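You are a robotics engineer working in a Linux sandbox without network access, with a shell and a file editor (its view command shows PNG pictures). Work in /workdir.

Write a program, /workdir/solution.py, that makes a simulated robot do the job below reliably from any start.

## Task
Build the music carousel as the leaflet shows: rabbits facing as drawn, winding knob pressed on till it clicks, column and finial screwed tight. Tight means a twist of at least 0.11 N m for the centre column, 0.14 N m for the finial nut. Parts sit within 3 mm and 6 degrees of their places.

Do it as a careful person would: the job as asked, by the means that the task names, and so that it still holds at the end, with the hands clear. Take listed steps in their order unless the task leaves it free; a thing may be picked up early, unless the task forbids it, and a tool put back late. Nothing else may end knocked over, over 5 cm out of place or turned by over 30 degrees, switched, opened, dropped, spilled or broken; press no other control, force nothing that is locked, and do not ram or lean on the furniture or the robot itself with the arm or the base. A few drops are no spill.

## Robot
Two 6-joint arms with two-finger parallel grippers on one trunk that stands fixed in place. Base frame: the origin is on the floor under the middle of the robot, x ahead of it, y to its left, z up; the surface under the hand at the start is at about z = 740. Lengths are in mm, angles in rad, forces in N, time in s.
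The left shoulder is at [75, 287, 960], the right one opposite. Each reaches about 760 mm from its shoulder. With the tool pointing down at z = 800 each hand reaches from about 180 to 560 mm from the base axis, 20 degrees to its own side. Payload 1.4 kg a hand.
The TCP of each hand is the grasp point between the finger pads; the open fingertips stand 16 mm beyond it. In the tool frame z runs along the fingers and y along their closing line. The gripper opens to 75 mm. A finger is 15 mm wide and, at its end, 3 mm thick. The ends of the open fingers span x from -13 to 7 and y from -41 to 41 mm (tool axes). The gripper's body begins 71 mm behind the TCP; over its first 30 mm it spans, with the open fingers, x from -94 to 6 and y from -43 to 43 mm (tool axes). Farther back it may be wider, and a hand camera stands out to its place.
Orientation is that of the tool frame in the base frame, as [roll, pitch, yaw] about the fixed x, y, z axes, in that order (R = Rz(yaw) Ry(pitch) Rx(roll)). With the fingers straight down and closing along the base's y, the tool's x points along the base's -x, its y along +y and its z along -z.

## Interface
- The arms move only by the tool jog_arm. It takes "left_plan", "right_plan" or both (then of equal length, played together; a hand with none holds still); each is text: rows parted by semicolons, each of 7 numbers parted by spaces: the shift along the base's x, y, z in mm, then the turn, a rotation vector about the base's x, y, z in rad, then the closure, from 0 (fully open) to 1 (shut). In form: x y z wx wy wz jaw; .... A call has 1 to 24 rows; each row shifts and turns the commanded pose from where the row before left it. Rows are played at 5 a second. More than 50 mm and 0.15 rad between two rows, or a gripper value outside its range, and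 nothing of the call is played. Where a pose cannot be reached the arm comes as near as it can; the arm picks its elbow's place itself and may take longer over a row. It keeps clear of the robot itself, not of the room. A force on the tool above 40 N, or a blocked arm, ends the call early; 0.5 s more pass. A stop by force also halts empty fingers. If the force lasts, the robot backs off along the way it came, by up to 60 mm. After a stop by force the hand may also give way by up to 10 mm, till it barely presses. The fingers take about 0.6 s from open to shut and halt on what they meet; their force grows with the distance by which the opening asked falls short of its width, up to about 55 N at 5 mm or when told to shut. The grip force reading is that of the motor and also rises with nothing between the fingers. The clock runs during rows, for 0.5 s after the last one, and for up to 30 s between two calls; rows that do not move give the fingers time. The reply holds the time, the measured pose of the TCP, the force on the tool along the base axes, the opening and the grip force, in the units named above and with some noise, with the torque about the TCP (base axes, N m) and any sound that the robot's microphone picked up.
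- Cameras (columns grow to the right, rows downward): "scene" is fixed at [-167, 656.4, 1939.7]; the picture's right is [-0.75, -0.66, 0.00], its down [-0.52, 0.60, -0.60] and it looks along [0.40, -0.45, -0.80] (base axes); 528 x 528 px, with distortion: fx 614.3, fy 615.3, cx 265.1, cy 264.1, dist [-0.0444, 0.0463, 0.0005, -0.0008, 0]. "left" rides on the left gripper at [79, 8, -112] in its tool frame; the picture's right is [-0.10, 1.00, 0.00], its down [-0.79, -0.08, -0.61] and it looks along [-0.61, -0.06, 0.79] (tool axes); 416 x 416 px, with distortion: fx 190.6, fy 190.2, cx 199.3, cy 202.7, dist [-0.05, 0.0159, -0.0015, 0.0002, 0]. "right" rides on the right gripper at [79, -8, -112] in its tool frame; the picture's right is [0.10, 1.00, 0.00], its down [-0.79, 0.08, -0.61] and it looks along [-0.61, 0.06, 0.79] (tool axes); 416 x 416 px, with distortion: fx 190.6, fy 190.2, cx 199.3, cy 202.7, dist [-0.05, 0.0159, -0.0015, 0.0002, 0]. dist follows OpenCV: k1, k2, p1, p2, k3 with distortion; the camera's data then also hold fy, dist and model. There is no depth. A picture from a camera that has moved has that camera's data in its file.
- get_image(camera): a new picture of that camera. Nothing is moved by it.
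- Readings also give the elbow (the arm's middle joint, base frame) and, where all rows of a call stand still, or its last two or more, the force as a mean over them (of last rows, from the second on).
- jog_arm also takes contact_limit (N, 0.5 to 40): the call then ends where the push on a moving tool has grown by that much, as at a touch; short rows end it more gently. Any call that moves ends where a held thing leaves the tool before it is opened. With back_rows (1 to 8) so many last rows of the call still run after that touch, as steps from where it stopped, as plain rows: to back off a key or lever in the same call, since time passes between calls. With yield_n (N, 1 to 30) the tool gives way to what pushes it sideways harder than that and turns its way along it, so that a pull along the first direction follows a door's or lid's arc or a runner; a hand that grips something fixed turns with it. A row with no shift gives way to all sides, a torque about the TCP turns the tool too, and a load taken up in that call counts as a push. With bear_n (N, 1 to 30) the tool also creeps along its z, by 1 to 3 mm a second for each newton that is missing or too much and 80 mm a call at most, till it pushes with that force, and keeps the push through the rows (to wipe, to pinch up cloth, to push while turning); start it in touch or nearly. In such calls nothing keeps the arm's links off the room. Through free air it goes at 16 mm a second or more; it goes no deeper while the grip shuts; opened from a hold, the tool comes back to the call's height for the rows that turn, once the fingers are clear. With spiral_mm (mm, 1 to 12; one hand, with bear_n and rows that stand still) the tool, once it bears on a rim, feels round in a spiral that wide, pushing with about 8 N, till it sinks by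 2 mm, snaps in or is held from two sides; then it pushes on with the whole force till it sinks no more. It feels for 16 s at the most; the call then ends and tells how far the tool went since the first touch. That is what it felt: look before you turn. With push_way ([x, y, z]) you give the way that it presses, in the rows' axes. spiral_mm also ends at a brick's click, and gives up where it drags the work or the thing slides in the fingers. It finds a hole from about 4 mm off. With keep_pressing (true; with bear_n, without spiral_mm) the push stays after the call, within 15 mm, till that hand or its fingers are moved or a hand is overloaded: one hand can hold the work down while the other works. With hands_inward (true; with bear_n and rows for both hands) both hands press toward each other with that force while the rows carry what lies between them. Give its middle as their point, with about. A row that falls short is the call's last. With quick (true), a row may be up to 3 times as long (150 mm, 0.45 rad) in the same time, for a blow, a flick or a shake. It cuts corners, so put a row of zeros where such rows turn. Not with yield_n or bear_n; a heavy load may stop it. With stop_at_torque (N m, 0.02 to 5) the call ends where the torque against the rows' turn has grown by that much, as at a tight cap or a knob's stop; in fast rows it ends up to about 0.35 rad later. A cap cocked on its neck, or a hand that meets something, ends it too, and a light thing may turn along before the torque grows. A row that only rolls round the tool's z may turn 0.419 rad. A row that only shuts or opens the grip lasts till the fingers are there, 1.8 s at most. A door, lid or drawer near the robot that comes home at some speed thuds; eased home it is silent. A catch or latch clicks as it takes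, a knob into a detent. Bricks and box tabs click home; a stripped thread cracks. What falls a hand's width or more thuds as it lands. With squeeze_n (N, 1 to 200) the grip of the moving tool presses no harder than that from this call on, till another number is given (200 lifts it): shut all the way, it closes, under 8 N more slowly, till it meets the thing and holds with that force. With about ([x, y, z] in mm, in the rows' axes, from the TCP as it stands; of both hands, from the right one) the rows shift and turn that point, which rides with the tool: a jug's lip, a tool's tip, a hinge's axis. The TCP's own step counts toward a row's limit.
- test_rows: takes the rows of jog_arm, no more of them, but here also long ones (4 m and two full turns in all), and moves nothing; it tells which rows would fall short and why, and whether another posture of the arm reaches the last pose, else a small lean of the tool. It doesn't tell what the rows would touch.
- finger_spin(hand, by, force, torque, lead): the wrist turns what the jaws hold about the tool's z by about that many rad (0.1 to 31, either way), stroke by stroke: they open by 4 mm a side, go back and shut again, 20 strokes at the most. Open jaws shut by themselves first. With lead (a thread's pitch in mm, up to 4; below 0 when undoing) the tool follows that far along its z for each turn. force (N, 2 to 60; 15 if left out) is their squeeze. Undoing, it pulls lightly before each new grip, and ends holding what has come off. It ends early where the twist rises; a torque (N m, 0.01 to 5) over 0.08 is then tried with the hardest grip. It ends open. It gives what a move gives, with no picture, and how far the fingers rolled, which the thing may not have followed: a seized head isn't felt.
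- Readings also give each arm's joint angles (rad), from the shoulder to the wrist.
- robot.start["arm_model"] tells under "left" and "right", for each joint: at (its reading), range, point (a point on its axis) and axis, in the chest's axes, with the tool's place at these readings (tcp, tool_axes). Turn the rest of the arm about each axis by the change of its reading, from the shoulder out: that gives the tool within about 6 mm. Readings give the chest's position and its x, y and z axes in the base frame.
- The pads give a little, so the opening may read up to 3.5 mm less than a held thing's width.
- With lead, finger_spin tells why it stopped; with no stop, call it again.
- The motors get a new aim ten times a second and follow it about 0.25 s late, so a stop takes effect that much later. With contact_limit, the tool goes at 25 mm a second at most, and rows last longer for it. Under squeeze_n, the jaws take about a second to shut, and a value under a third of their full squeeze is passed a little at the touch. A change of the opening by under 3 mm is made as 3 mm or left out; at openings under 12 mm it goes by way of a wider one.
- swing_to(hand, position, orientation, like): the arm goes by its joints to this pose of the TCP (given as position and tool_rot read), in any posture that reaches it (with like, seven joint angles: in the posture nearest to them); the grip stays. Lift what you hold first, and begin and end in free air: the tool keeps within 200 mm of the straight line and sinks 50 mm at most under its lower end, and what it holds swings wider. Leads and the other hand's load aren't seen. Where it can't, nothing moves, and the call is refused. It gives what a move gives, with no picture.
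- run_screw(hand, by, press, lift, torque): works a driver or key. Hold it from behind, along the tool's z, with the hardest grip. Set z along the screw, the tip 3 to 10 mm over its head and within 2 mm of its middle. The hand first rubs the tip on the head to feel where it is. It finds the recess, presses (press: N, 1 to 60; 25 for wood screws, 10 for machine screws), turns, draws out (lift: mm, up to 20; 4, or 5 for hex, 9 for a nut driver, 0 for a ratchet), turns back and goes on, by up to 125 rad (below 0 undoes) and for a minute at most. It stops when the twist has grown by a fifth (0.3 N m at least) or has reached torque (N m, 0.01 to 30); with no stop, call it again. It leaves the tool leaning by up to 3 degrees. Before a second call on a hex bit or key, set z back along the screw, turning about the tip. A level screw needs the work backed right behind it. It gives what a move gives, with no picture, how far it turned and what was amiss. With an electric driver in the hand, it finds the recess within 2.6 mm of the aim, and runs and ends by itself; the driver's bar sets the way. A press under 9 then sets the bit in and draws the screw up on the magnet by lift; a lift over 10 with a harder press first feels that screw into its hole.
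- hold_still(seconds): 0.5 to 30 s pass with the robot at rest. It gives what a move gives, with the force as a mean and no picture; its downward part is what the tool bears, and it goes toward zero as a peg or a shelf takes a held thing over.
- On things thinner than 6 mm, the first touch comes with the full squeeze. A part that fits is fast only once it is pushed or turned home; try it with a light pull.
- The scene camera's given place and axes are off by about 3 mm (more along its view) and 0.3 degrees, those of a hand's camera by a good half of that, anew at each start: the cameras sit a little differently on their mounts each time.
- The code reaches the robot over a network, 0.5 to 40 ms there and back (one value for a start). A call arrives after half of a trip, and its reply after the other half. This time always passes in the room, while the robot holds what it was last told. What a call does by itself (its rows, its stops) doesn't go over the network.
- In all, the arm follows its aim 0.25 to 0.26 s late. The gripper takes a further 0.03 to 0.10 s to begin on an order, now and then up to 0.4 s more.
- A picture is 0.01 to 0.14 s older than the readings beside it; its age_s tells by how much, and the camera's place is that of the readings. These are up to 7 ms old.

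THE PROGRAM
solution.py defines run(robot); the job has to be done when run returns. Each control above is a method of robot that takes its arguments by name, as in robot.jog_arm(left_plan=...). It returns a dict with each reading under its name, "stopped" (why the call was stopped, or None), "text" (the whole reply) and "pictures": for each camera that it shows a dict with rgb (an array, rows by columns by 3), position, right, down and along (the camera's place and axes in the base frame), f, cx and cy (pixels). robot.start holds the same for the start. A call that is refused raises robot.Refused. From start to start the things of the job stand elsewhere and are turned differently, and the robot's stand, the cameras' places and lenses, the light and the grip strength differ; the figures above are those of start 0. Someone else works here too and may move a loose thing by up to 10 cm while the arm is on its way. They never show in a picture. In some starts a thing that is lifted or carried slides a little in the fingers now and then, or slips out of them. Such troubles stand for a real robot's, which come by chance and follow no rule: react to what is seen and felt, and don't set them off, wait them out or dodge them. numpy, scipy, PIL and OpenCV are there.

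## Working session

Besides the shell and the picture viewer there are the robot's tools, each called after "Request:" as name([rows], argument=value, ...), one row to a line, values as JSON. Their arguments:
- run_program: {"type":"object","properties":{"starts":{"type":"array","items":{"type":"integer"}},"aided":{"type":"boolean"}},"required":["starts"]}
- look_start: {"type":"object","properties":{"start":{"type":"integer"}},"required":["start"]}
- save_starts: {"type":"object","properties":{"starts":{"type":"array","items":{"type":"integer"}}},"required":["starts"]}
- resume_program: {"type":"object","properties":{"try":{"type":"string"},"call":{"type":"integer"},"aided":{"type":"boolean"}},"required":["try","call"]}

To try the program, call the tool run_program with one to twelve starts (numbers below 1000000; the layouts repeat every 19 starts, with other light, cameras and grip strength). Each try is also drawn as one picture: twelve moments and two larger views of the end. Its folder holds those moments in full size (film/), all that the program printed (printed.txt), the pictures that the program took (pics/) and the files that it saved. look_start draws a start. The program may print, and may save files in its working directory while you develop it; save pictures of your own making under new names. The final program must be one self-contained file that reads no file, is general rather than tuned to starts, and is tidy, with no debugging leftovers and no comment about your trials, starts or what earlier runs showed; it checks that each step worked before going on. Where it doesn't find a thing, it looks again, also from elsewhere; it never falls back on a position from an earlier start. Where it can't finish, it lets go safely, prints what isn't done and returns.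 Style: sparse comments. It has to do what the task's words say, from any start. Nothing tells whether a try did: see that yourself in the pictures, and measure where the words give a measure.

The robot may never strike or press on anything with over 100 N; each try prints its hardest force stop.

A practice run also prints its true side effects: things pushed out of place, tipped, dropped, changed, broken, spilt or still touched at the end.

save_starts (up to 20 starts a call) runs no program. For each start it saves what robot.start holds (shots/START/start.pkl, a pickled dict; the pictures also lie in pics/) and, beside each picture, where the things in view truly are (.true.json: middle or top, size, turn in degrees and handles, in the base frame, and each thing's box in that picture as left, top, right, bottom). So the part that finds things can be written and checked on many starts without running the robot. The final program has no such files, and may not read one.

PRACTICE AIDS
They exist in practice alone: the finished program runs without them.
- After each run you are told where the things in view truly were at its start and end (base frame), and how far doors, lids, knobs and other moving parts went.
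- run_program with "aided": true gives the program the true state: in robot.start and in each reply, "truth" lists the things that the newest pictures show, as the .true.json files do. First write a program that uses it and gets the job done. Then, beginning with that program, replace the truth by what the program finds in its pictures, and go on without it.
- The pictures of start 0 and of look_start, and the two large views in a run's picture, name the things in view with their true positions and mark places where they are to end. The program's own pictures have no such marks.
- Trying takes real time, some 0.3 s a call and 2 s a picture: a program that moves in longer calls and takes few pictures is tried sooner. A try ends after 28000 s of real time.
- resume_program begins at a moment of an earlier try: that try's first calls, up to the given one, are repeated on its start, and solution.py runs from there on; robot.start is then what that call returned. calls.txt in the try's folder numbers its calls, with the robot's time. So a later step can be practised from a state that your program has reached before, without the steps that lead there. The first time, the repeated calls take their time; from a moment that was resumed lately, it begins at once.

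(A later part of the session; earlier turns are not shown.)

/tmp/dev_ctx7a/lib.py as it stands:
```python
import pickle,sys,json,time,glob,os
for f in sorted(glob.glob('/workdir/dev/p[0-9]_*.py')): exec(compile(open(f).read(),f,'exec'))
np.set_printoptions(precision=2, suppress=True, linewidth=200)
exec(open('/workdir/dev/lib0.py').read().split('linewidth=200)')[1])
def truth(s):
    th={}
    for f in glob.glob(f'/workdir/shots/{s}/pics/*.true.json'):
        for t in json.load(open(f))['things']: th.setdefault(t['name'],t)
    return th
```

```bash
cd /workdir && sed -n 380,730p dev/p8_job.py; cat dev/devhook.py
```

```text
        part = arm.held
        nose = (*HOLDS[part.kind][1], 0)
        level, arm.clicked = entry, False

        def goal(height, x=0.0, y=0.0, turn=0.0):
            heading = at(yaw=heading_of(arm.pose()))
            shift = at(*apply(heading, [x, y, height]))
            return shift @ seat.pose() @ at(*nose) @ at(yaw=turn * DEG) @ inv(at(*nose)) @ inv(part.local)

        def miss():
            return apply(part.pose(), nose) - apply(seat.pose(), nose)
        for aim in ((0, 0, 0), (0, 0, 0), (1.3, 0, 1), (-1.3, 0, -1), (0, 1.2, -1), (0, -1.2, 1), (2.4, 0, 0),
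                    (-2.4, 0, 0)):
            point, deep = apply(part.local, nose), max(level - 10, -1.5)
            self.align(arm, lambda: goal(level + 4, *aim), point, 0.9)
            arm.line(goal(deep, *aim), 1.7, point)
            log("entered", miss(), "level", level)
            if miss()[2] > max(level - 4, down / 2):
                arm.touching, deep = True, max(miss()[2] - 6, -4)
                arm.follow([(arm.solve(goal(deep, 3 * np.cos(a), 3 * np.sin(a)), point), np.zeros(6))
                            for a in np.arange(12) * np.pi / 4] + [(arm.solve(goal(deep), point), np.zeros(6))])
                arm.touching = False
                log("jiggled", miss())
            if deep > -1.5 and miss()[2] < level - 3.5:
                arm.line(goal(-1.5), 4, point, push=1)
            self.world.loosen(part, CREEP, PADS)
            self.unsettle(seat.parent)
            self.look(arm)
            log("down", miss(), part.seen, seat.parent and (gap(seat.parent.local, at())[3:] / DEG, round(float(seat.parent.seen), 2)))
            if miss()[2] < down and norm(miss()[:2]) < 4:
                return
            level = min(miss()[2] + 2, entry) if down < miss()[2] and norm(miss()[:2]) < 4 else entry
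            self.world.loosen(part, SLIDE / 4, PADS)
            self.unsettle(seat.parent)
            arm.line(above(arm.pose(), level + 4 - miss()[2]), 4, point)
        raise Trouble(f"the {part.kind} doesn't go in")

    def press_home(self, arm):
        T, point = arm.pose(), arm.held.local[:3, 3]
        arm.grip(0, 60)
        arm.touching = True
        for force in (9, 15, 21, 26, 30, 33):
            if not arm.clicked:
                arm.line(T, 2, point, push=force, rest=2)
                log("press", force, gap(arm.pose(), T)[:3], arm.force())
        arm.relax()

    def straighten(self, arm, table):
        """Turns the turntable back square with the case, by the pole that is held in it."""
        turn = yaw_of(table.local)
        if abs(turn) > 2.5 * DEG:
            pivot, arm.touching = at(*table.pose()[:3, 3]), True
            arm.line(pivot @ at(yaw=-turn) @ inv(pivot) @ arm.pose(), 1.5)
            self.world.put(table, table.parent, at(*table.local[:3, 3], turn / 3), spread(0.3, 0.3, 1, 2.5))
            self.look(arm)
            log("straightened", turn / DEG, yaw_of(table.local) / DEG)

    def leave(self, arm, seat, down):
        """Lets go, and checks that the part has stayed in its seat."""
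        part, local = arm.held, upright(seat.local)
        self.release(arm, seat.parent, local, spread(0.5, down / 2, 1.5, 2.5))
        arm.line(above(arm.pose(), 45), 9)
        self.unsettle(seat.parent)
        view = self.look(arm)
        if part.seen < 0.5:
            log("aside", part.seen, part.shown, self.present(arm, view, part))
            self.travel(arm, self.beside(arm, part))
            view = self.look(arm)
        if part.seen < 0.5:
            self.world.recheck(view, arm.camera, arm.gripper, part, spread(2.5, 4, 6, 8), 1.5, 0.5)
        off = gap(part.local, local)
        log("placed", part.kind, off * [1, 1, 1, 57, 57, 57], part.seen, part.shown, self.present(arm, view, part))
        if part.seen < 0.4 and part.seen + self.present(arm, view, part) < 0.4:
            raise Trouble(f"the {part.kind} has left its seat")
        ray = unit(part.pose()[:3, 3] - arm.camera.pose()[:3, 3]) @ seat.parent.pose()[:3, :3]
        if off[2] > down + 0.5 or norm(np.cross(off[:3], ray)) > 3.5 or lean(part.local) > 7 * DEG:
            raise Trouble(f"the {part.kind} isn't down in its seat")
        if part.kind == "turntable" and abs(off[5]) > 4 * DEG:
            raise Trouble("the turntable is turned")
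        self.world.put(part, seat.parent, local, spread(0.5, 0.4, 1.5 if part.kind == "pole" else 0.5, 2.5))
        self.world.observe(view, arm.camera, [part], arm.gripper)

    def mount(self, part, parent, local):
        entry, down = ENTRIES[part.kind]
        seats = turned(parent, local, 30 if part.kind in FREE_TURNING else 360)
        if lies(part.pose()) and part.kind not in ("knob", "finial"):
            self.put_by(part, self.plan(part, self.stands(part), 30))
        way = self.plan(part, seats, entry + 20)
        self.carry(part, way, entry)
        self.insert(way.arm, way.seat, entry, down)
        if part.kind == "knob":
            self.press_home(way.arm)
        if part.kind == "pole":
            self.straighten(way.arm, parent)
        self.leave(way.arm, way.seat, down)
        if part.kind == "knob" and not way.arm.clicked:
            raise Trouble("the knob hasn't clicked")

    def screw_on(self, part, parent, local):
        now = inv(parent.pose()) @ part.pose()
        off = now[:3, 3] - local[:3, 3]
        if norm(off[:2]) < 2.5 and -9 < off[2] < 2.5 and lean(now) < 7 * DEG:
            self.world.put(part, parent, above(local, off[2]), spread(0.5, 1, 0.5))
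        else:
            self.mount(part, parent, local)
        self.tighten(part)

    def tighten(self, part):
        """Turns a part clockwise, stroke by stroke, till the fingers slip on it at more than the twist asked for."""
        width, floor = HOLDS[part.kind][0], {"column": 50, "finial": 3.5}[part.kind]
        arm = self.nearest(part.pose()[:3, 3])
        self.ready(arm, part.pose()[:3, 3])
        heading = np.arctan2(*(part.pose()[:3, 3] - base_of(arm))[1::-1])
        squeeze, idle = 30, None

        def grasp(turn, height=0.0):
            return pose(tool_axes(heading - turn, 0), apply(part.pose(), [0, 0, floor + TIP + height]))

        def stroke(a, b, push=0.0):
            load = np.array([0, 0, -push, 0, 0, 0])
            turns = np.linspace(a, b, int(abs(b - a) / 0.143) + 2)[1:]
            return [(reach(arm.hand, grasp(turn), PADS), load) for turn in turns]
        arm.jaw = 1 - (width + 14) / 75
        self.travel(arm, grasp(-1.65, 45))
        for count in range(20):
            self.align(arm, lambda: grasp(-1.65), PADS, 1.3, 2)
            arm.grip(0, squeeze)
            log("stroke", count, arm.opening, part.local[:3, 3], part.seen)
            if abs(arm.opening - width + 1) > 3:
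                raise Trouble(f"the {part.kind} isn't between the fingers")
            arm.touching, turn = True, -1.65
            while turn < 1.3:
                free = arm.follow(stroke(turn, 1.6, 1), 1, stop_at_torque=0.17)
                turn = wrap(heading - heading_of(arm.pose()))
                log("turned", turn, free, arm.reply[arm.hand + "_moment"], (arm.pose() - grasp(turn))[:3, 3])
                if idle is None:
                    idle = np.clip(arm.twist(), 0.03, 0.08)
                    log("idle", idle)
                if free and arm.reply[arm.hand + "_moment"][2] < idle + 0.08:
                    break
                for _ in range(4):
                    arm.follow(stroke(turn, turn + 0.05) + stroke(turn + 0.05, turn + 0.1))
                    turn, twist = turn + 0.1, arm.twist()
                    log("twist", twist, squeeze, arm.reply[arm.hand + "_grasp_force"])
                    if twist > idle + 0.02 + 1.15 * TIGHT[part.kind]:
                        arm.relax()
                        arm.grip(width + 14)
                        arm.line(above(arm.pose(), 45), 9)
                        self.world.loosen(self.case, spread(2, yaw=3))
                        self.look(arm)
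                        log("tight", part.local[:3, 3], part.seen)
                        return
                    if twist < idle + 0.05:
                        break
                    squeeze += 9
                    arm.grip(0, squeeze)
            arm.relax()
            arm.grip(width + 14)
            self.world.loosen(part, spread(0.1, 0.7, 0.3))
            arm.follow(stroke(turn, -1.65))
        raise Trouble(f"the {part.kind} doesn't come tight")

    # -------- putting things right

    def free_spots(self, part):
        """The free pieces of the trays, the handiest first."""
        disc = np.array([(u * np.cos(a), u * np.sin(a), 12) for a in np.arange(16) * np.pi / 8
                         for u in np.linspace(5, part.shape.ball[1] + 8, 5)])
        spots = [(tray, at(x, y, 5)) for tray in self.bodies[1:] for x in range(-100, 101, 25)
                 for y in range(-90, 91, 30)]

        def effort(tray, spot):
            places = (tray.pose() @ spot)[:3, 3], part.pose()[:3, 3]
            return min(sum(norm((place - base_of(arm))[:2]) for place in places) for arm in self.arms)
        found = []
        for tray, spot in sorted(spots, key=lambda s: effort(*s)):
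            if (all(other is not tray or norm(U - spot) > 60 for other, U in found) and len(found) < 5
                    and self.world.clearance(apply(tray.pose() @ spot, disc), [part]) > 5):
                found.append((tray, spot))
        return found

    def stands(self, part):
        """Where a part can be stood upright: in an empty cup, or on a free piece of a tray."""
        spots = [(tray, at(x, y, 5)) for tray in self.bodies[1:] for kind, x, y in LAYOUT[tray.kind] if kind == part.kind
                 and self.world.clearance(apply(tray.pose(), [[x, y, 25]]), [part]) > 3]
        if part.kind not in ("tree", "pole"):
            spots = self.free_spots(part)
        return [seat for tray, spot in spots for seat in turned(tray, spot, 30)]

    def plan(self, part, seats, rise):
        """The way to carry a part to one of the seats. Where that helps, the part is first put down turned."""
        direct = self.choose(part, part.pose(), seats, rise)
        best, T = Way(direct.cost - 4), pose(part.pose()[:3, :3], np.zeros(3))
        T[:3, 3] = -np.r_[apply(T, part.shape.ball[0])[:2], apply(T, part.shape.outline)[:, 2].min()]
        for tray, spot in self.free_spots(part) if direct.cost > 14 else ():
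            for stand in turned(tray, spot, 30):
                stand.local = stand.local @ T
                first = self.choose(part, part.pose(), [stand], 30)
                if first.cost < best.cost:
                    total = first.cost + self.choose(part, stand.pose(), seats, rise).cost
                    best = first._replace(cost=total) if total < best.cost else best
            if best.cost < 18:
                break
        if best.arm:
            self.put_by(part, best)
            direct = self.choose(part, part.pose(), seats, rise)
        if not direct.arm:
            raise Trouble(f"there is no way to carry the {part.kind}")
        return direct

    def put_by(self, part, way):
        self.carry(part, way, 12)
        self.put_down(way.arm, way.seat)
        arm = way.arm
        arm.line(above(arm.pose(), 45), 9)
        self.look(arm)

    def put_down(self, arm, seat):
        try:
            self.insert(arm, seat, 13, 3)
        finally:
            if arm.held:
                self.release(arm, seat.parent, seat.local, spread(2, 0.5, 1, 4))

    def back_off(self, arm):
        """Lifts a hand away. What it still holds goes back to where it came from."""
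        arm.touching = False
        if arm.held is self.case:
            self.set_down_case(arm)
        elif arm.held:
            arm.line(above(arm.pose(), 15), 5)
            origin = self.origins[arm.held]
            self.travel(arm, above(origin.pose() @ inv(arm.held.local), 32))
            self.look(arm)
            self.put_down(arm, origin)
        elif arm.jaw == 1:
            arm.grip(arm.opening + 10)
        if self.world.clearance(apply(arm.pose(), gripper_points(arm.opening))) < 30:
            arm.line(above(arm.pose(), 50), 9)

    def sighted(self, arm, view, part, T):
        """Whether a part that a picture seems to show at T is borne out from two more sides."""
        saved, middle, scores = self.world.save(), apply(T, part.shape.ball[0]), []
        self.world.put(part, None, T, spread(4, 2, 4, 6), middle)
        self.world.observe(view, arm.camera, [part], arm.gripper)
        for turn in (0.6, -0.6, 0.25, -1.0):
            self.travel(arm, self.viewpoint(arm, middle, turn, 0, middle[2] + 75))
            self.world.loosen(part, spread(1.5, 1, 2, 3), apply(part.pose(), part.shape.ball[0]))
            view = self.look(arm)
            log("sighted", part.kind, part.pose()[:3, 3], lean(part.pose()) / DEG, part.seen, part.shown,
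                self.present(arm, view, part))
            if part.shown > 8:
                scores.append(min(part.seen, 0.7) + self.present(arm, view, part))
            if scores and (scores[-1] < 0.5 or len(scores) == 2):
                break
        if len(scores) == 2 and min(scores) > 0.5 and sum(scores) > 1.3:
            return True
        self.world.restore(saved)
        return False

    def seek(self, part):
        """Looks for a part: where it was last and where it came from, then farther and farther off."""
        places = [part.pose(), self.origins.get(part, part).pose()]
        ys = [body.pose()[1, 3] for body in self.bodies]
        left, right = max(ys) + 190, min(ys) - 190
        near = [T[:3, 3] for T in places]
        far = [np.array([x, y, TABLE]) for x in (290, 430, 560) for y in np.arange(right + 60, left - 30, 150)]
        far.sort(key=lambda spot: sum(norm(spot - place) for place in near))
        self.world.put(part, None, at(), np.zeros(6))
        refuted = []
        for turn, spot in [(turn, spot) for turn in (0, 0.7) for spot in near] + [(0, spot) for spot in far]:
            arm = self.nearest(spot)
            for _ in range(3 if abs(spot[1]) < self.ends[arm.hand] - 100 else 0):
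                self.ready(arm, spot)
                arm.jaw = 0.0
                self.travel(arm, self.viewpoint(arm, spot, turn, 0, 900))
                view = self.look(arm)
                comparison = Comparison(view, arm.camera.pose(), self.world.things + arm.gripper, part)
                guesses = [T for _, T in comparison.guesses(places, part.kind in SIDE_HOLDS) if right < T[1, 3] < left
                           and all(norm(gap(T, U)[:3]) > 12 or abs(lean(T) - lean(U)) > 0.5 for U in refuted)]
                log("guesses", [(T[:3, 3].round(), round(lean(T) / DEG)) for T in guesses])
                if not guesses:
                    break
                if self.sighted(arm, view, part, guesses[0]):
                    return
                refuted.append(guesses[0])
        self.world.put(part, None, places[0], np.zeros(6))
        raise Trouble(f"the {part.kind} can't be found")

    def recover(self, part):
        """Frees the hands, and finds the case, the trays and the part anew."""
        for arm in self.arms:
            self.back_off(arm)
        view = self.overview()
        for body in self.bodies:
            self.world.observe(view, self.scene, self.world.family(body))
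            shown, seen = self.world.matched(body)
            log("check", body.kind, shown, seen)
            if seen < 0.4 * shown + 10:
                self.find(body, view, [])
        if part is not self.case:
            self.seek(part)

    def attempt(self, step, part, *place):
        for tries in range(5):
            try:
                if tries:
                    self.recover(part)
                return step(part, *place)
            except Trouble as trouble:
                log("TROUBLE", trouble)
                if tries == 4:
                    raise

    def withdraw(self):
        """Puts back what a hand holds, or else lets go of it where it is, and takes the hands away."""
        for arm in self.arms:
            for move in (self.back_off, self.let_go, self.park):
                try:
                    move(arm)
                except (Trouble, self.robot.Refused) as trouble:
                    print(f"While the hands were being freed, {trouble}.")

    def let_go(self, arm):
        if arm.held:
            room = self.world.clearance(apply(arm.held.pose(), arm.held.shape.outline), [arm.held])
            arm.line(above(arm.pose(), -max(room - 3, 0)), 4)
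            self.release(arm, None, arm.held.pose(), np.zeros(6))
            arm.line(above(arm.pose(), 50), 9)

    def steps(self):
        P = self.parts
        case, deck, table, canopy = self.case, P["deck"][0], P["turntable"][0], P["canopy"][0]
        yield self.draw_case, case
        yield self.mount, P["movement"][0], case, at(*SHAFT, 8)
        yield self.mount, P["large gear"][0], case, at(*SPINDLE, 26)
        yield self.mount, P["small gear"][0], case, at(*PIN, 26)
        yield self.mount, deck, case, at(0, 0, 38)
        for tree, place in zip(P["tree"], TREES):
            yield self.mount, tree, deck, at(*place, 11)
        yield self.mount, P["knob"][0], deck, at(*SHAFT, 14)
        yield self.mount, table, deck, at(*SPINDLE, 22)
        yield self.screw_on, P["column"][0], deck, at(*SPINDLE, 44)
        for rabbit, saddle in zip(P["rabbit"], SADDLES):
            yield self.mount, rabbit, table, saddle @ pose(rot([4 * DEG, 0, 0]), [0, 0, 6])
        for pole, socket in zip(P["pole"], SOCKETS):
            yield self.mount, pole, table, socket @ at(z=6)
        yield self.mount, canopy, deck, at(*SPINDLE, 92)
        yield self.screw_on, P["finial"][0], canopy, at(z=41.5)


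# ================= dev only
import pickle, time, sys, os, traceback
np.set_printoptions(precision=2, suppress=True, linewidth=220)
CFG = @CFG@
class Rec:
    def __init__(s, r):
        s.r, s.start, s.n, s.f, s.t0, s.t = r, r.start, CFG.get('call', 0), open('calls.pkl', 'wb'), time.time(), 0
        s.Refused = r.Refused
        pickle.dump((0, 'start', {}, r.start, None), s.f)
    def __getattr__(s, name):
        if name.startswith('__'): raise AttributeError(name)
        def call(**kw):
            if name == 'jog_arm' and CFG.get('drop') and JOB:
                for a in JOB[0].arms:
                    key, p = a.hand + '_plan', a.held
                    if key in kw and p and p.kind != 'case' and DROP.get(id(p), 0) is not None and (CFG['drop'] == 'all' or p.kind.split()[-1] in CFG['drop']):
                        rows = kw[key].split(';'); k = DROP.setdefault(id(p), int(RNG.integers(3, 17)))
                        DROP[id(p)] -= len(rows)
                        if k < len(rows):
                            DROP[id(p)] = None; log('DROPPING', p.kind, 'row', k, 'of', len(rows), p.pose()[:3, 3])
                            rows[k:] = [r.rsplit(' ', 1)[0] + ' %.3f' % (1 - (a.width + 12) / 75) for r in rows[k:]]
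                            rest, rows = rows[k + 4:], rows[:k + 4]
                            call(**dict(kw, **{key: ';'.join(rows)}))
                            if len(rows) - k < 4: call(**{key: ';'.join(['0 0 0 0 0 0 %.3f' % (1 - (a.width + 12) / 75)] * 3)})
                            rep = call(**{key: ';'.join(['0 0 %d 0 0 0 %.3f' % (8, 1 - (a.width + 12) / 75)] * 5 + ['0 0 0 0 0 0 1'] * 5)})
                            return dict(rep, stopped='the held thing left the tool')
            s.n += 1
            rep = getattr(s.r, name)(**kw)
            s.t = rep.get('time_s', s.t)
            slim = dict(rep)
            if slim.get('pictures'):
                slim['pictures'] = {k: dict(p, rgb=cv2.imencode('.png', np.asarray(p['rgb'], np.uint8))[1]) for k, p in rep['pictures'].items()}
            cmd = {a.hand: (a.command, a.lead) for a in JOB[0].arms} if JOB else None
            pickle.dump((s.n, name, kw, slim, cmd), s.f); s.f.flush()
            odd = [l for l in rep['text'].split('\n') if l and not l.startswith(('left_', 'right_', 'chest', 'time_s')) and 'joints allow' not in l and 'head pan' not in l]
            if name != 'get_image' and (rep.get('stopped') or odd): log('>>', name, rep.get('stopped'), odd)
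            return rep
        return call
DROP, RNG = {}, np.random.default_rng()
JOB, REC, LOGF = [], [], open('log.txt', 'w')
def log(*a):
    print('[%d %.0fs]' % (REC[0].n, REC[0].t), *[round(float(x), 2) if isinstance(x, (float, np.floating)) else x for x in a], flush=True, file=LOGF)
def state():
    j = JOB[0]
    return dict(things=[(t.kind, t.pose(), t.seen, t.shown) for t in j.world.things],
                arms={a.hand: dict(q=a.q, errors=a.errors, play=a.play, cam=a.camera.pose(), tool=a.pose(), mount=a.camera.local, opening=a.opening, held=j.world.things.index(a.held) if a.held else None) for a in j.arms})
_observe = World.observe
OBS = []
def _obs(self, view, camera, wanted, screens=()):
    before = camera.pose(); t0 = time.time()
    r = _observe(self, view, camera, wanted, screens)
    if JOB:
        if not OBS: OBS.append(open('obs.pkl', 'wb'))
        pickle.dump((REC[0].n, getattr(camera.parent, 'hand', 'scene'), before, camera.pose(), state(), time.time() - t0), OBS[0]); OBS[0].flush()
    return r
World.observe = _obs
_recheck = World.recheck
def _rech(self, view, camera, *a):
    r = _recheck(self, view, camera, *a)
    pickle.dump((REC[0].n, getattr(camera.parent, 'hand', 'scene'), camera.pose(), camera.pose(), state(), 0), OBS[0]); OBS[0].flush()
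    return r
World.recheck = _rech
class Pk(pickle.Pickler):
    def persistent_id(s, o):
        if isinstance(o, Rec): return 'rec'
        if isinstance(o, type) and o.__name__ in ('Job', 'Arm', 'World', 'Thing', 'Shape', 'View', 'Imprint'): return o.__name__
        for k, v in SHAPES.items():
            if o is v: return 'shape:' + k
class Un(pickle.Unpickler):
    def persistent_load(s, p): return REC[0] if p == 'rec' else SHAPES[p[6:]] if p.startswith('shape:') else globals()[p]
def checkpoint(k):
    with open('ck%02d_%d.pkl' % (k, REC[0].n), 'wb') as f: Pk(f).dump(JOB[0])
def run(robot):
    REC.append(Rec(robot))
    try:
        if 'ck' in CFG:
            job = Un(open(CFG['ck'], 'rb')).load(); JOB.append(job)
            for a in job.arms: a.width = getattr(a, 'width', 0)
            job.origins = getattr(job, 'origins', {})
        else:
            job = Job(REC[0]); JOB.append(job); job.survey()
        if CFG.get('pre'): exec(CFG['pre'], dict(globals(), job=job))
        for k, (step, *args) in enumerate(job.steps()):
            if k < CFG.get('first', 0): continue
            if k > CFG.get('last', 99): break
            checkpoint(k); log('==== step', k, step.__name__, getattr(args[0], 'kind', '') if args else '', 'real %.0f' % (time.time() - REC[0].t0))
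            try: job.attempt(step, *args)
            except Trouble as t:
                if not (CFG.get('drop') and args[0].kind in ('tree', 'knob', 'rabbit', 'pole')): raise
                log('GIVEN UP', t); print('given up', t); checkpoint(50 + k)
                for a in job.arms: job.back_off(a)
        checkpoint(k + (k <= CFG.get('last', 99)))
        if k == 19: job.overview()
        if CFG.get('extra'): exec(CFG['extra'], dict(globals(), job=job)); checkpoint(99)
    except Exception:
        print(traceback.format_exc().splitlines()[-1][:90]); log(traceback.format_exc())
        if JOB:
            checkpoint(98)
            for c in ('scene', 'left', 'right'): REC[0].get_image(camera=c)
    log('end real %.0f' % (time.time() - REC[0].t0))
```

```bash
cd /workdir && cp -r dev /tmp/dev_ctx8a && cat dev/L dev/show.py dev/tr.py dev/ms.py dev/ck.py dev/pl.py; ls runs | tail -30
```

```text
#!/bin/bash
# L RUN [grep args]: log without settle lines
d=$(ls -d /workdir/runs/$1* | head -1); shift
grep -v settle $d/log.txt | grep "${@:-.}" | cut -c1-200
# show.py RUN scale cols crop(0/1) n n n-m ... : pictures with the fitted model drawn in
exec(open('/workdir/dev/lib.py').read())
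def stream(f):
    with open(f,'rb') as h:
        while True:
            try: yield pickle.load(h)
            except Exception: return
def rundir(r): return sorted(glob.glob('/workdir/runs/%s*'%r))[0]
def picture(p): return p if np.ndim(p['rgb'])==3 else dict(p,rgb=cv2.imdecode(p['rgb'],1))
def gripper(hand,a):
    s=SIDE[hand]; return [(finger_shape(k,k!=s),a['tool']@at(0,k*a['opening']/2)) for k in (-1,1)]+[(palm_shape(s),a['tool'])]
if __name__=='__main__':
    d=rundir(sys.argv[1]); sc=float(sys.argv[2]); cols=int(sys.argv[3]); crop=int(sys.argv[4]); want=set()
    for x in sys.argv[5:]: want|=set(range(int(x.split('-')[0]),int(x.split('-')[-1])+1))
    calls={c[0]:c for c in stream(d+'/calls.pkl') if c[0] in want}; obs={o[0]:o for o in stream(d+'/obs.pkl') if o[0] in want}; ims=[]
    for n in sorted(obs):
        _,hand,before,cam,st,dt=obs[n]; v=View(picture(calls[n][3]['pictures'][hand]))
        items=[(SHAPES[k],T) for k,T,_,_ in st['things']]; m=len(items)
        if hand!='scene': items+=gripper(hand,st['arms'][hand])
        e=Edges(v,cam,items,range(m),3); off,w=e.match(v,e.uv,2)
        if os.environ.get('RAW'): e=e.subset(np.arange(0)); w=off=np.zeros(0)
        a=overlay(v,e,w=w*(np.abs(off)<1.1),sc=sc,flip=hand!='scene')
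        if hand=='scene': a=cv2.resize(a,(int(416*sc),)*2)
        if crop: a=a[int(160*sc):int(360*sc),int(115*sc):int(315*sc)].copy() if hand!='left' else a[int(160*sc):int(360*sc),int(100*sc):int(300*sc)].copy()
        cv2.putText(a,str(n),(4,16),0,0.55,(0,255,255),2); ims.append(a)
    cv2.imwrite('/workdir/v/a.png',tile(ims,cols)); print(sorted(obs))
# tr.py RUN word a-b : truth against the estimate for things whose name holds the word
__name__='x'
exec(open('/workdir/dev/show.py').read())
d=rundir(sys.argv[1]); words=sys.argv[2].split(','); a,b=map(int,sys.argv[3].split('-'))
obs={o[0]:o for o in stream(d+'/obs.pkl') if a<=o[0]<=b}
for c in stream(d+'/calls.pkl'):
    if c[0] in obs and c[3].get('truth'):
        tr=c[3]['truth']; tr=tr['things'] if isinstance(tr,dict) else tr
        for w in words:
            for t in tr:
                if w.replace('_',' ') in t['name']:
                    E=[(k,T,s) for k,T,s,_ in obs[c[0]][4]['things'] if w.replace('_',' ') in k]
                    k,T,s=min(E,key=lambda e:norm(apply(e[1],SHAPES[e[0]].ball[0])-t['centre']))
                    print(c[0],t['name'],np.round(t['centre']).astype(int),'yaw',t.get('yaw'),'tilt',t.get('tilt'),'| est-true',apply(T,SHAPES[k].ball[0])-t['centre'],'yaw %.1f tilt %.1f seen %.2f'%(yaw_of(T)/DEG,lean(T)/DEG,s))
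# ms.py scale cols crop RUN:n,n RUN:n ... : show.py over several runs
import sys,subprocess,cv2,numpy as np
ims=[]
for a in sys.argv[4:]:
    r,ns=a.split(':')
    for n in ns.split(','):
        subprocess.run(['python','/workdir/dev/show.py',r,sys.argv[1],'1',sys.argv[3],n],stdout=subprocess.DEVNULL); ims.append(cv2.imread('/workdir/v/a.png'))
c=int(sys.argv[2]); ims+=[np.zeros_like(ims[0])]*(-len(ims)%c)
cv2.imwrite('/workdir/v/a.png',np.vstack([np.hstack(ims[i:i+c]) for i in range(0,len(ims),c)]))
__name__='x'
exec(open('/workdir/dev/show.py').read())
def log(*a): pass
class Un(pickle.Unpickler):
    def persistent_load(s, p): return None if p == 'rec' else SHAPES[p[6:]] if p.startswith('shape:') else globals()[p]
def load(r,k): return Un(open(glob.glob(rundir(r)+'/ck%02d_*'%k)[0],'rb')).load()
# pl.py RUN : planner on lying parts
exec(open('/workdir/dev/ck.py').read())
from multiprocessing import Pool
def one(a):
    k,kind,seed=a
    job=load(sys.argv[1],k); rng=np.random.default_rng(seed)
    step,part,parent,local=[s for s in job.steps() if s[1].kind==kind and s[1].parent.kind.endswith('tray')][0]
    home=part.pose()
    while True:
        R=rot([0,0,rng.uniform(0,6.28)])@rot([rng.choice([-1,1])*np.pi/2,0,0]); P=part.shape.outline@R.T
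        c=home[:3,3]+np.r_[rng.normal(size=2)*35,0]; T=pose(R,[*(c[:2]-(R@part.shape.ball[0])[:2]),TABLE+5.3-P[:,2].min()])
        if job.world.clearance(apply(T,part.shape.outline)+[0,0,2],[part])>1: break
    job.world.put(part,None,T,np.zeros(6)); out=[]
    def tilt(U): return round(np.arcsin(U[2,0])/-DEG)
    def put_by(part,way):
        out.append((round(way.cost,1),way.arm.hand[0],tilt(part.pose()@way.hold),tilt(way.seat.pose()@way.hold),'L' if lies(way.seat.pose()) else 'U')); job.world.put(part,way.seat.parent,way.seat.local,np.zeros(6))
    class Done(Exception): pass
    def carry(part,way,entry): put_by(part,way); raise Done
    job.put_by=put_by; job.carry=carry; t=time.time()
    try: step(part,parent,local)
    except Done: pass
    except Trouble as e: out.append(str(e))
    return kind,c[:2].round(),round(np.arctan2(R[1,2],R[0,2])/DEG),[tuple(map(lambda v:float(v) if isinstance(v,np.floating) else v,o)) if type(o)==tuple else o for o in out],'%.0fs'%(time.time()-t)
J=[(k,kind,s) for k,kind in ((1,'movement'),(5,'tree'),(7,'knob'),(9,'column'),(11,'rabbit'),(15,'pole'),(20,'finial')) for s in range(int(sys.argv[2])) if len(sys.argv)<4 or kind in sys.argv[3:]]
if 1:
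    for r in map(one,J): print(*r)
024_start12
024_start2
024_start3
024_start4
024_start5
024_start7
024_start8
025_start10
025_start13
025_start15
025_start2
025_start20
025_start4
025_start6
025_start9
026_start2
027_start2
028_start2
029_start30
029_start33
029_start35
029_start36
029_start37
029_start38
029_start41
029_start42
029_start43
029_start45
029_start46
029_start53
```

```bash
cd /workdir && grep -n "==== step 7" -A 140 runs/029_start41/log.txt | grep -v "settle\|align" | cut -c1-200 | head -90
```

```text
141:[184 255s] ==== step 7 mount knob real 388
142-[184 255s] way knob 0.4 left [-0.   0.4  0.7  1.8  0.7  0.   0.1] [ 0.1 -0.8  0.7  1.6  0.9  0.  -0. ]
143-[186 261s] seen knob 0.0 57.21 -1.0
144-[186 261s]   stays knob 0.0 0.0 57.21 [ 0.  0.  0. -0. -0. -0.]
145-[186 261s] TROUBLE the knob isn't where it was
146-[188 266s] check case 168.52 159.42
147-[188 266s] check base tray 359.75 325.79
148-[188 266s] check top tray 952.31 848.79
149-[190 270s] guesses [(array([414., 372., 756.]), 90)]
150-[192 273s] sighted knob [415.9  372.43 754.92] 91.13 0.64 40.79 0.92
151-[194 278s] sighted knob [416.76 374.46 752.67] 90.72 0.66 42.92 0.97
152-[194 278s] way knob 11.72 left [0.  0.2 0.7 1.8 0.7 0.  0.5] [-0.   0.2  0.6  2.   0.6  0.  -1.1]
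153-[196 284s] seen knob 0.53 49.01 0.85
157-[201 289s] grip 22.3 22.2 [-0.23  0.07  1.06 -0.15  2.3  -1.39] 0.68
158-[203 291s] held 0.47 44.17 [-0.18  0.03  1.06  0.    2.58  0.02] 22.3
159-[205 296s] held 0.56 45.65 [-0.22 -0.07  1.05 -0.01  2.93  0.01] 22.3
170-[216 307s] entered [ 0.13 -0.11  2.78] level 13
171-[218 308s] down [-2.62  0.18 -2.87] 0.67 (array([ -0.02,   0.01, -83.54]), 0.97)
172-[222 312s] way knob 9.07 left [-32.   -0.3   0.6   2.2   0.3  -0.6   1.5] [58.6 -0.7  0.3  2.7 -0.9  0.3  0.2]
173-[225 322s] seen knob 0.15 41.44 -0.85
174-[225 322s]   stays knob 6.05 5.95 35.42 [-3.73  2.3  -0.   -0.01 -0.04  0.75]
175-[225 322s] TROUBLE the knob isn't where it was
176-[228 332s] check case 175.32 163.35
177-[228 332s] check base tray 360.31 350.92
178-[228 332s] check top tray 953.8 849.57
179-[230 337s] guesses [(array([390., 353., 756.]), 75)]
180-[232 340s] sighted knob [386.9  353.07 754.74] 82.43 0.62 47.19 0.89
181-[234 344s] sighted knob [387.92 353.3  755.63] 82.38 0.7 33.88 0.98
182-[234 344s] way knob 4.42 left [34.  -0.   0.4  2.3  0.2 -0.6 -1.2] [-48.4  -1.2   0.8   1.9   0.7  -0.8   1.3]
183-[236 351s] seen knob 0.85 59.74 0.89
190-[244 358s] grip 22.0 22.2 [ 0.76 -0.07  0.03  0.45 -0.86  0.49] 0.66
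191-[246 360s] held 0.73 35.62 [ 0.57 -0.   -0.09  0.01 -0.99  0.05] 22.0
192-[250 373s] held 0.62 32.46 [ 0.51 -0.06 -0.11  0.03 -0.99  0.11] 22.0
203-[261 385s] entered [ 2.66  1.5  16.14] level 12.5
204-[262 388s] jiggled [ 1.67  0.85 16.74]
205-[263 388s] down [ 2.56 -0.86 16.86] 0.48 (array([-0.15,  0.1 , -0.34]), 0.94)
210-[269 396s] entered [ 1.27  0.95 16.1 ] level 12.5
211-[270 399s] jiggled [ 0.12 -0.82 16.65]
212-[271 399s] down [ 1.27 -1.7  16.77] 0.48 (array([-0.15,  0.11, -0.26]), 0.93)
220-[280 408s] entered [ 1.29  0.82 15.5 ] level 12.5
221-[281 412s] jiggled [ 0.61  0.24 16.44]
222-[282 412s] down [ 1.31 -1.24 16.58] 0.48 (array([-0.16,  0.13, -0.22]), 0.95)
232-[293 423s] entered [ 3.65  1.03 14.45] level 12.5
233-[294 426s] jiggled [ 1.62  0.69 14.89]
234-[295 426s] down [ 3.83 -0.24 15.73] 0.51 (array([-0.17,  0.15, -0.23]), 0.94)
239-[301 434s] entered [ 0.86  0.07 14.93] level 12.5
240-[302 437s] jiggled [-0.32 -1.33 15.57]
241-[303 437s] down [ 1.85 -1.79 16.  ] 0.51 (array([-0.18,  0.15, -0.13]), 0.93)
251-[314 449s] entered [ 0.58  0.25 15.5 ] level 12.5
252-[315 452s] jiggled [-1.68  2.52 17.19]
253-[316 452s] down [-1.36  1.62 16.51] 0.53 (array([-0.18,  0.16, -0.11]), 0.95)
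264-[328 464s] entered [-0.99 -0.97 14.8 ] level 12.5
265-[329 468s] jiggled [-0.25 -2.65 14.59]
266-[330 468s] down [ 1.19 -3.58 14.71] 0.52 (array([-0.18,  0.16, -0.1 ]), 0.93)
277-[342 480s] entered [ 4.84  1.6  13.54] level 12.5
278-[343 483s] jiggled [ 2.68  0.95 13.84]
279-[344 483s] down [ 3.85 -0.91 14.02] 0.5 (array([-0.19,  0.17, -0.1 ]), 0.94)
280-[345 484s] TROUBLE the knob doesn't go in
```

```bash
cd /workdir && python dev/tr.py 029_start41 knob 150-270 | cut -c1-150; python dev/show.py 029_start41 1.0 4 0 186 190 196 201 218 222 225 236 244 250 263 350 && head -c 1500 runs/029_start41/calls.txt
```

```text
188 winding knob [398 382 754] yaw -79.0 tilt 0 | est-true [-28.75  62.09  -0.45] yaw -83.6 tilt 0.0 seen 0.00
190 winding knob [398 382 754] yaw -79.0 tilt 0 | est-true [ 9.42 -4.22  1.21] yaw -113.1 tilt 92.7 seen 0.74
192 winding knob [398 382 754] yaw -79.0 tilt 0 | est-true [10.26 -5.85  0.75] yaw -116.1 tilt 91.1 seen 0.64
194 winding knob [398 382 754] yaw -79.0 tilt 0 | est-true [10.79 -4.57 -1.44] yaw -110.8 tilt 90.7 seen 0.66
196 winding knob [398 382 754] yaw -79.0 tilt 0 | est-true [11.04 -5.58 -2.15] yaw -109.3 tilt 88.9 seen 0.53
199 winding knob [398 382 754] yaw -79.0 tilt 0 | est-true [11.25 -5.46 -2.45] yaw -107.9 tilt 87.8 seen 0.46
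201 winding knob [398 382 754] yaw -79.0 tilt 0 | est-true [12.22 -5.25 -2.58] yaw -107.9 tilt 86.9 seen 0.68
203 winding knob [399 382 773] yaw -79.0 tilt 0 | est-true [12.24 -4.92 -2.5 ] yaw -109.2 tilt 86.7 seen 0.47
205 winding knob [378 350 792] yaw 16.0 tilt 4 | est-true [11.36 -3.91 -3.08] yaw -14.8 tilt 90.7 seen 0.56
208 winding knob [378 350 778] yaw 16.0 tilt 4 | est-true [11.51 -4.27 -3.94] yaw -14.3 tilt 90.3 seen 0.41
211 winding knob [378 349 776] yaw 16.0 tilt 4 | est-true [11.32 -4.32 -3.63] yaw -14.3 tilt 90.4 seen 0.41
215 winding knob [379 350 777] yaw 16.0 tilt 5 | est-true [11.14 -4.19 -3.33] yaw -13.8 tilt 90.5 seen 0.43
218 winding knob [377 350 757] yaw 16.0 tilt 5 | est-true [11.03 -4.37 -3.53] yaw -14.3 tilt 90.1 seen 0.67
222 winding knob [377 350 754] yaw 14.0 tilt 0 | est-true [11.19 -7.02  2.03] yaw -13.9 tilt 90.5 seen 0.62
225 winding knob [377 350 754] yaw 14.0 tilt 0 | est-true [11.38 -6.79  2.01] yaw -13.8 tilt 90.5 seen 0.15
228 winding knob [377 350 754] yaw 14.0 tilt 0 | est-true [10.94 -6.43  2.02] yaw -14.3 tilt 90.7 seen 0.88
230 winding knob [377 350 754] yaw 14.0 tilt 0 | est-true [10.6  -5.57  3.32] yaw -10.5 tilt 80.1 seen 0.70
232 winding knob [377 350 754] yaw 14.0 tilt 0 | est-true [ 7.88 -5.11  1.86] yaw -10.3 tilt 82.4 seen 0.62
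234 winding knob [377 350 754] yaw 14.0 tilt 0 | est-true [ 8.1  -4.64  2.75] yaw -16.0 tilt 82.4 seen 0.70
236 winding knob [377 350 754] yaw 14.0 tilt 0 | est-true [10.62 -6.66 -0.28] yaw -16.2 tilt 82.7 seen 0.85
239 winding knob [377 350 754] yaw 14.0 tilt 0 | est-true [10.5  -6.51 -0.46] yaw -16.0 tilt 83.8 seen 0.62
242 winding knob [377 350 754] yaw 14.0 tilt 0 | est-true [10.42 -6.47 -0.47] yaw -15.9 tilt 84.5 seen 0.55
244 winding knob [377 350 754] yaw 14.0 tilt 0 | est-true [ 9.65 -6.43 -0.45] yaw -16.0 tilt 85.0 seen 0.66
246 winding knob [376 351 773] yaw 14.0 tilt 0 | est-true [ 9.58 -7.26 -0.09] yaw -15.6 tilt 85.0 seen 0.73
250 winding knob [312  43 830] yaw 121.0 tilt 85 | est-true [ 7.93 -4.85  1.87] yaw 122.1 tilt 0.5 seen 0.62
254 winding knob [312  40 816] yaw 120.0 tilt 85 | est-true [ 8.02 -5.81  1.12] yaw 121.4 tilt 0.3 seen 0.50
258 winding knob [312  39 816] yaw 121.0 tilt 85 | est-true [ 7.39 -5.79  1.09] yaw 121.8 tilt 0.5 seen 0.52
260 winding knob [311  40 816] yaw 121.0 tilt 85 | est-true [ 8.16 -5.79  1.06] yaw 121.6 tilt 0.2 seen 0.52
263 winding knob [313  40 815] yaw 119.0 tilt 86 | est-true [ 7.65 -5.45  1.82] yaw 121.0 tilt 1.5 seen 0.48
268 winding knob [311  40 816] yaw 120.0 tilt 85 | est-true [ 7.57 -5.17  1.24] yaw 121.6 tilt 0.6 seen 0.51
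[186, 190, 196, 201, 218, 222, 225, 236, 244, 250, 263, 350]
1 4.7 s jog_arm
2 8.3 s jog_arm
3 8.3 s get_image
4 15.7 s jog_arm
5 16.6 s jog_arm
6 16.6 s get_image
7 20.0 s jog_arm
8 20.0 s get_image
9 23.9 s jog_arm
10 24.0 s get_image
11 28.2 s jog_arm
12 28.2 s get_image
13 30.1 s jog_arm
14 31.8 s jog_arm
15 32.7 s jog_arm
16 34.1 s jog_arm
17 34.1 s get_image
18 36.1 s jog_arm
19 36.1 s get_image
20 40.8 s jog_arm
21 43.1 s jog_arm
22 44.1 s jog_arm
23 45.2 s jog_arm
24 47.1 s jog_arm
25 47.2 s get_image
26 50.7 s jog_arm
27 50.8 s get_image
28 52.7 s jog_arm
29 54.4 s jog_arm
30 54.5 s get_image
31 56.8 s jog_arm
32 56.8 s get_image
33 58.8 s jog_arm
34 58.8 s get_image
35 62.9 s jog_arm
36 62.9 s get_image
37 65.0 s jog_arm
38 65.0 s get_image
39 67.6 s jog_arm
40 67.7 s get_image
41 69.3 s jog_arm
42 70.4 s jog_arm
43 72.3 s jog_arm
44 72.4 s get_image
45 77.0 s jog_arm
46 77.0 s get_image
47 79.1 s jog_arm
48 80.4 s jog_arm
49 81.3 s jog_arm
50 82.3 s jog_arm
51 82.3 s get_image
52 84.4 s jog_arm
53 84.5 s get_image
54 86.5 s jog_arm
55 86.5 s get_image
56 91.4 s jog_arm
57 91.4 s get_image
58 93.5 s jog_arm
59 93.5 s get_image
60 96.6 s jog_arm
61 100.4 s jog_arm
62 100.4 s get_image
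63 102.2 s jog_arm
64 103.4 s jog_arm
65 105.3 s jog_arm
66 105.3 s get_image
67 111.4 s jog_arm
68 111.4 s get_image
69 113.5 s jog_arm
70 114.6 s jog_arm
71 115.5 s jog_arm
72 115.6 s get_image
73 117.6 s jog_arm
74 117.6 s get_image
75 119.5 s jog_arm
76 119.5 s get_image
77 124.1 s jog_arm
78 124.1 s get_image
79 126.3 s jog_arm
80 127.3 s jo
```

View /workdir/v/a.png

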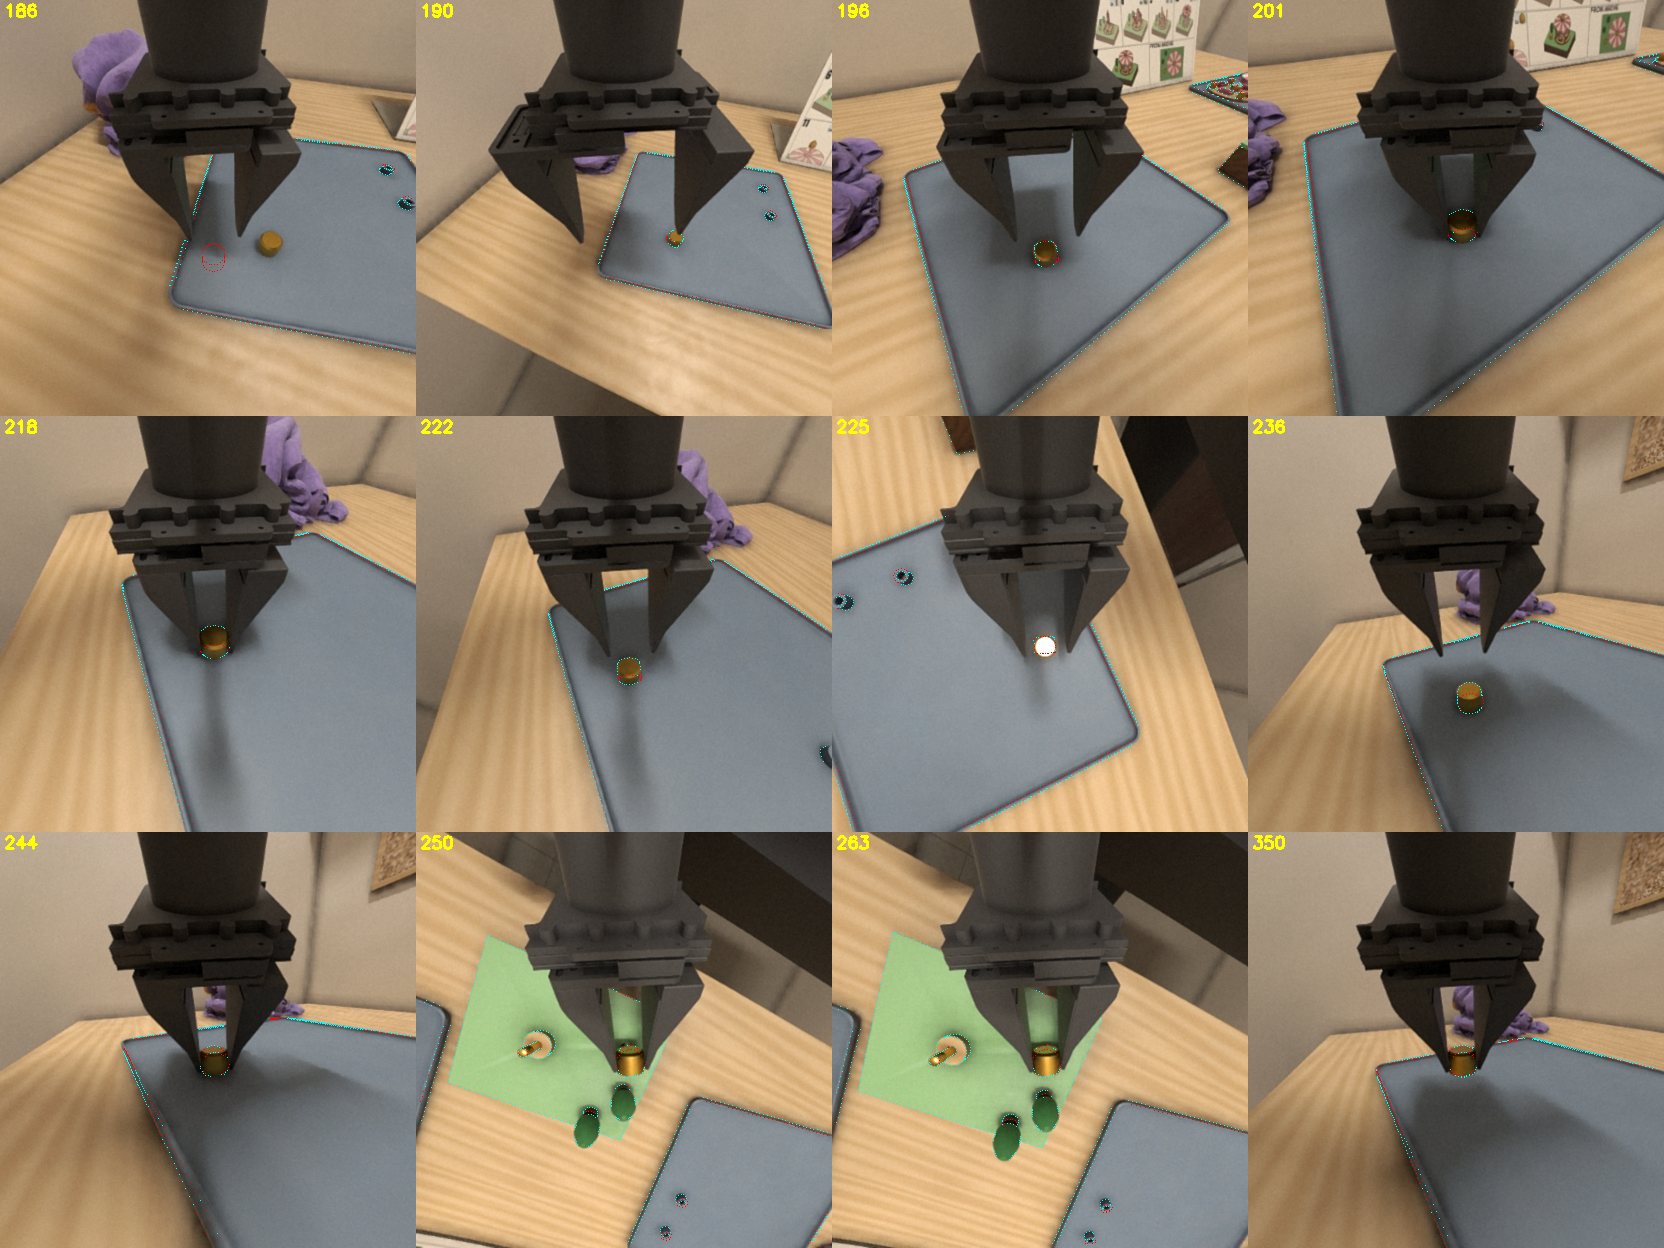

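```bash
cd /workdir && dev/L 029_start30 -v align | awk '/==== step 11/,0' | head -40; python dev/tr.py 029_start41 knob 0-186 | cut -c1-100 | awk '{print $1,$4,$5,$6}' | uniq -f1 | head
```

```text
[432 643s] ==== step 11 mount rabbit real 1168
[432 643s] way rabbit 3.04 right [-14.   -0.2   0.7   1.8   0.7  -0.2   1.5] [-14.1   0.5   0.7   1.5   1.1  -0.2   0.4]
[435 654s] seen rabbit 0.98 86.37 1.0
[442 662s] grip 9.1 10 [-2.76  0.08  2.18 -0.06 -0.45  0.47] 0.88
[444 664s] held 0.87 42.98 [-2.68  0.09  2.1  -0.16 -0.42  0.5 ] 9.1
[445 668s] >> jog_arm stopped in row 10 (right hand): the held thing left the tool; the commanded pose is now the measured one ['heard: thud', 'stopped in row 10 (right hand): the held thing left the 
[445 668s] TROUBLE the rabbit has slipped out
[449 675s] check case 563.97 460.83
[449 675s] check base tray 347.45 341.34
[449 675s] check top tray 746.67 622.06
[451 681s] guesses [(array([ 465., -294.,  750.]), 90)]
[453 685s] sighted rabbit [ 466.17 -292.58  752.15] 93.33 0.75 91.39 0.88
[455 690s] sighted rabbit [ 464.72 -293.16  754.13] 96.85 0.91 89.62 0.97
[455 690s] TROUBLE there is no way to carry the rabbit
[458 703s] check case 592.3 489.19
[458 703s] check base tray 347.45 341.23
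[458 703s] check top tray 741.43 619.93
[460 708s] guesses [(array([ 465., -293.,  754.]), 97), (array([ 467., -292.,  750.]), 90), (array([ 397., -208.,  745.]), 0)]
[462 713s] sighted rabbit [ 465.12 -292.67  755.47] 98.45 0.75 96.33 0.88
[464 718s] sighted rabbit [ 464.22 -292.86  755.78] 98.71 0.95 88.37 0.98
[464 718s] TROUBLE there is no way to carry the rabbit
[467 731s] check case 592.58 491.98
[467 731s] check base tray 347.45 341.47
[467 731s] check top tray 741.82 623.14
[469 736s] guesses [(array([ 464., -293.,  756.]), 101), (array([ 466., -293.,  750.]), 90), (array([ 396., -212.,  745.]), 0)]
[471 740s] sighted rabbit [ 465.36 -292.68  754.92] 97.69 0.79 93.7 0.88
[473 746s] sighted rabbit [ 464.18 -292.86  755.34] 98.52 0.93 89.42 0.97
[473 746s] TROUBLE there is no way to carry the rabbit
[476 759s] check case 590.63 490.05
[476 759s] check base tray 347.34 341.53
[476 759s] check top tray 741.84 623.34
[478 764s] guesses [(array([ 464., -292.,  755.]), 99), (array([ 467., -292.,  750.]), 90)]
[480 768s] sighted rabbit [ 464.57 -292.8   756.59] 99.24 0.72 98.82 0.89
[482 774s] sighted rabbit [ 463.58 -292.73  756.84] 100.09 0.94 88.83 0.97
[482 774s] TROUBLE there is no way to carry the rabbit
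[482 774s] Traceback (most recent call last):
  File "solution.py", line 1865, in run
    try: job.attempt(step, *args)
         ~~~~~~~~~~~^^^^^^^^^^^^^
  File "solution.py", line 1721, in attempt
```

```bash
cd /workdir && RAW=1 python dev/show.py 029_start30 2 2 0 451 453 455 444
```

```text
[444, 451, 453, 455]
```

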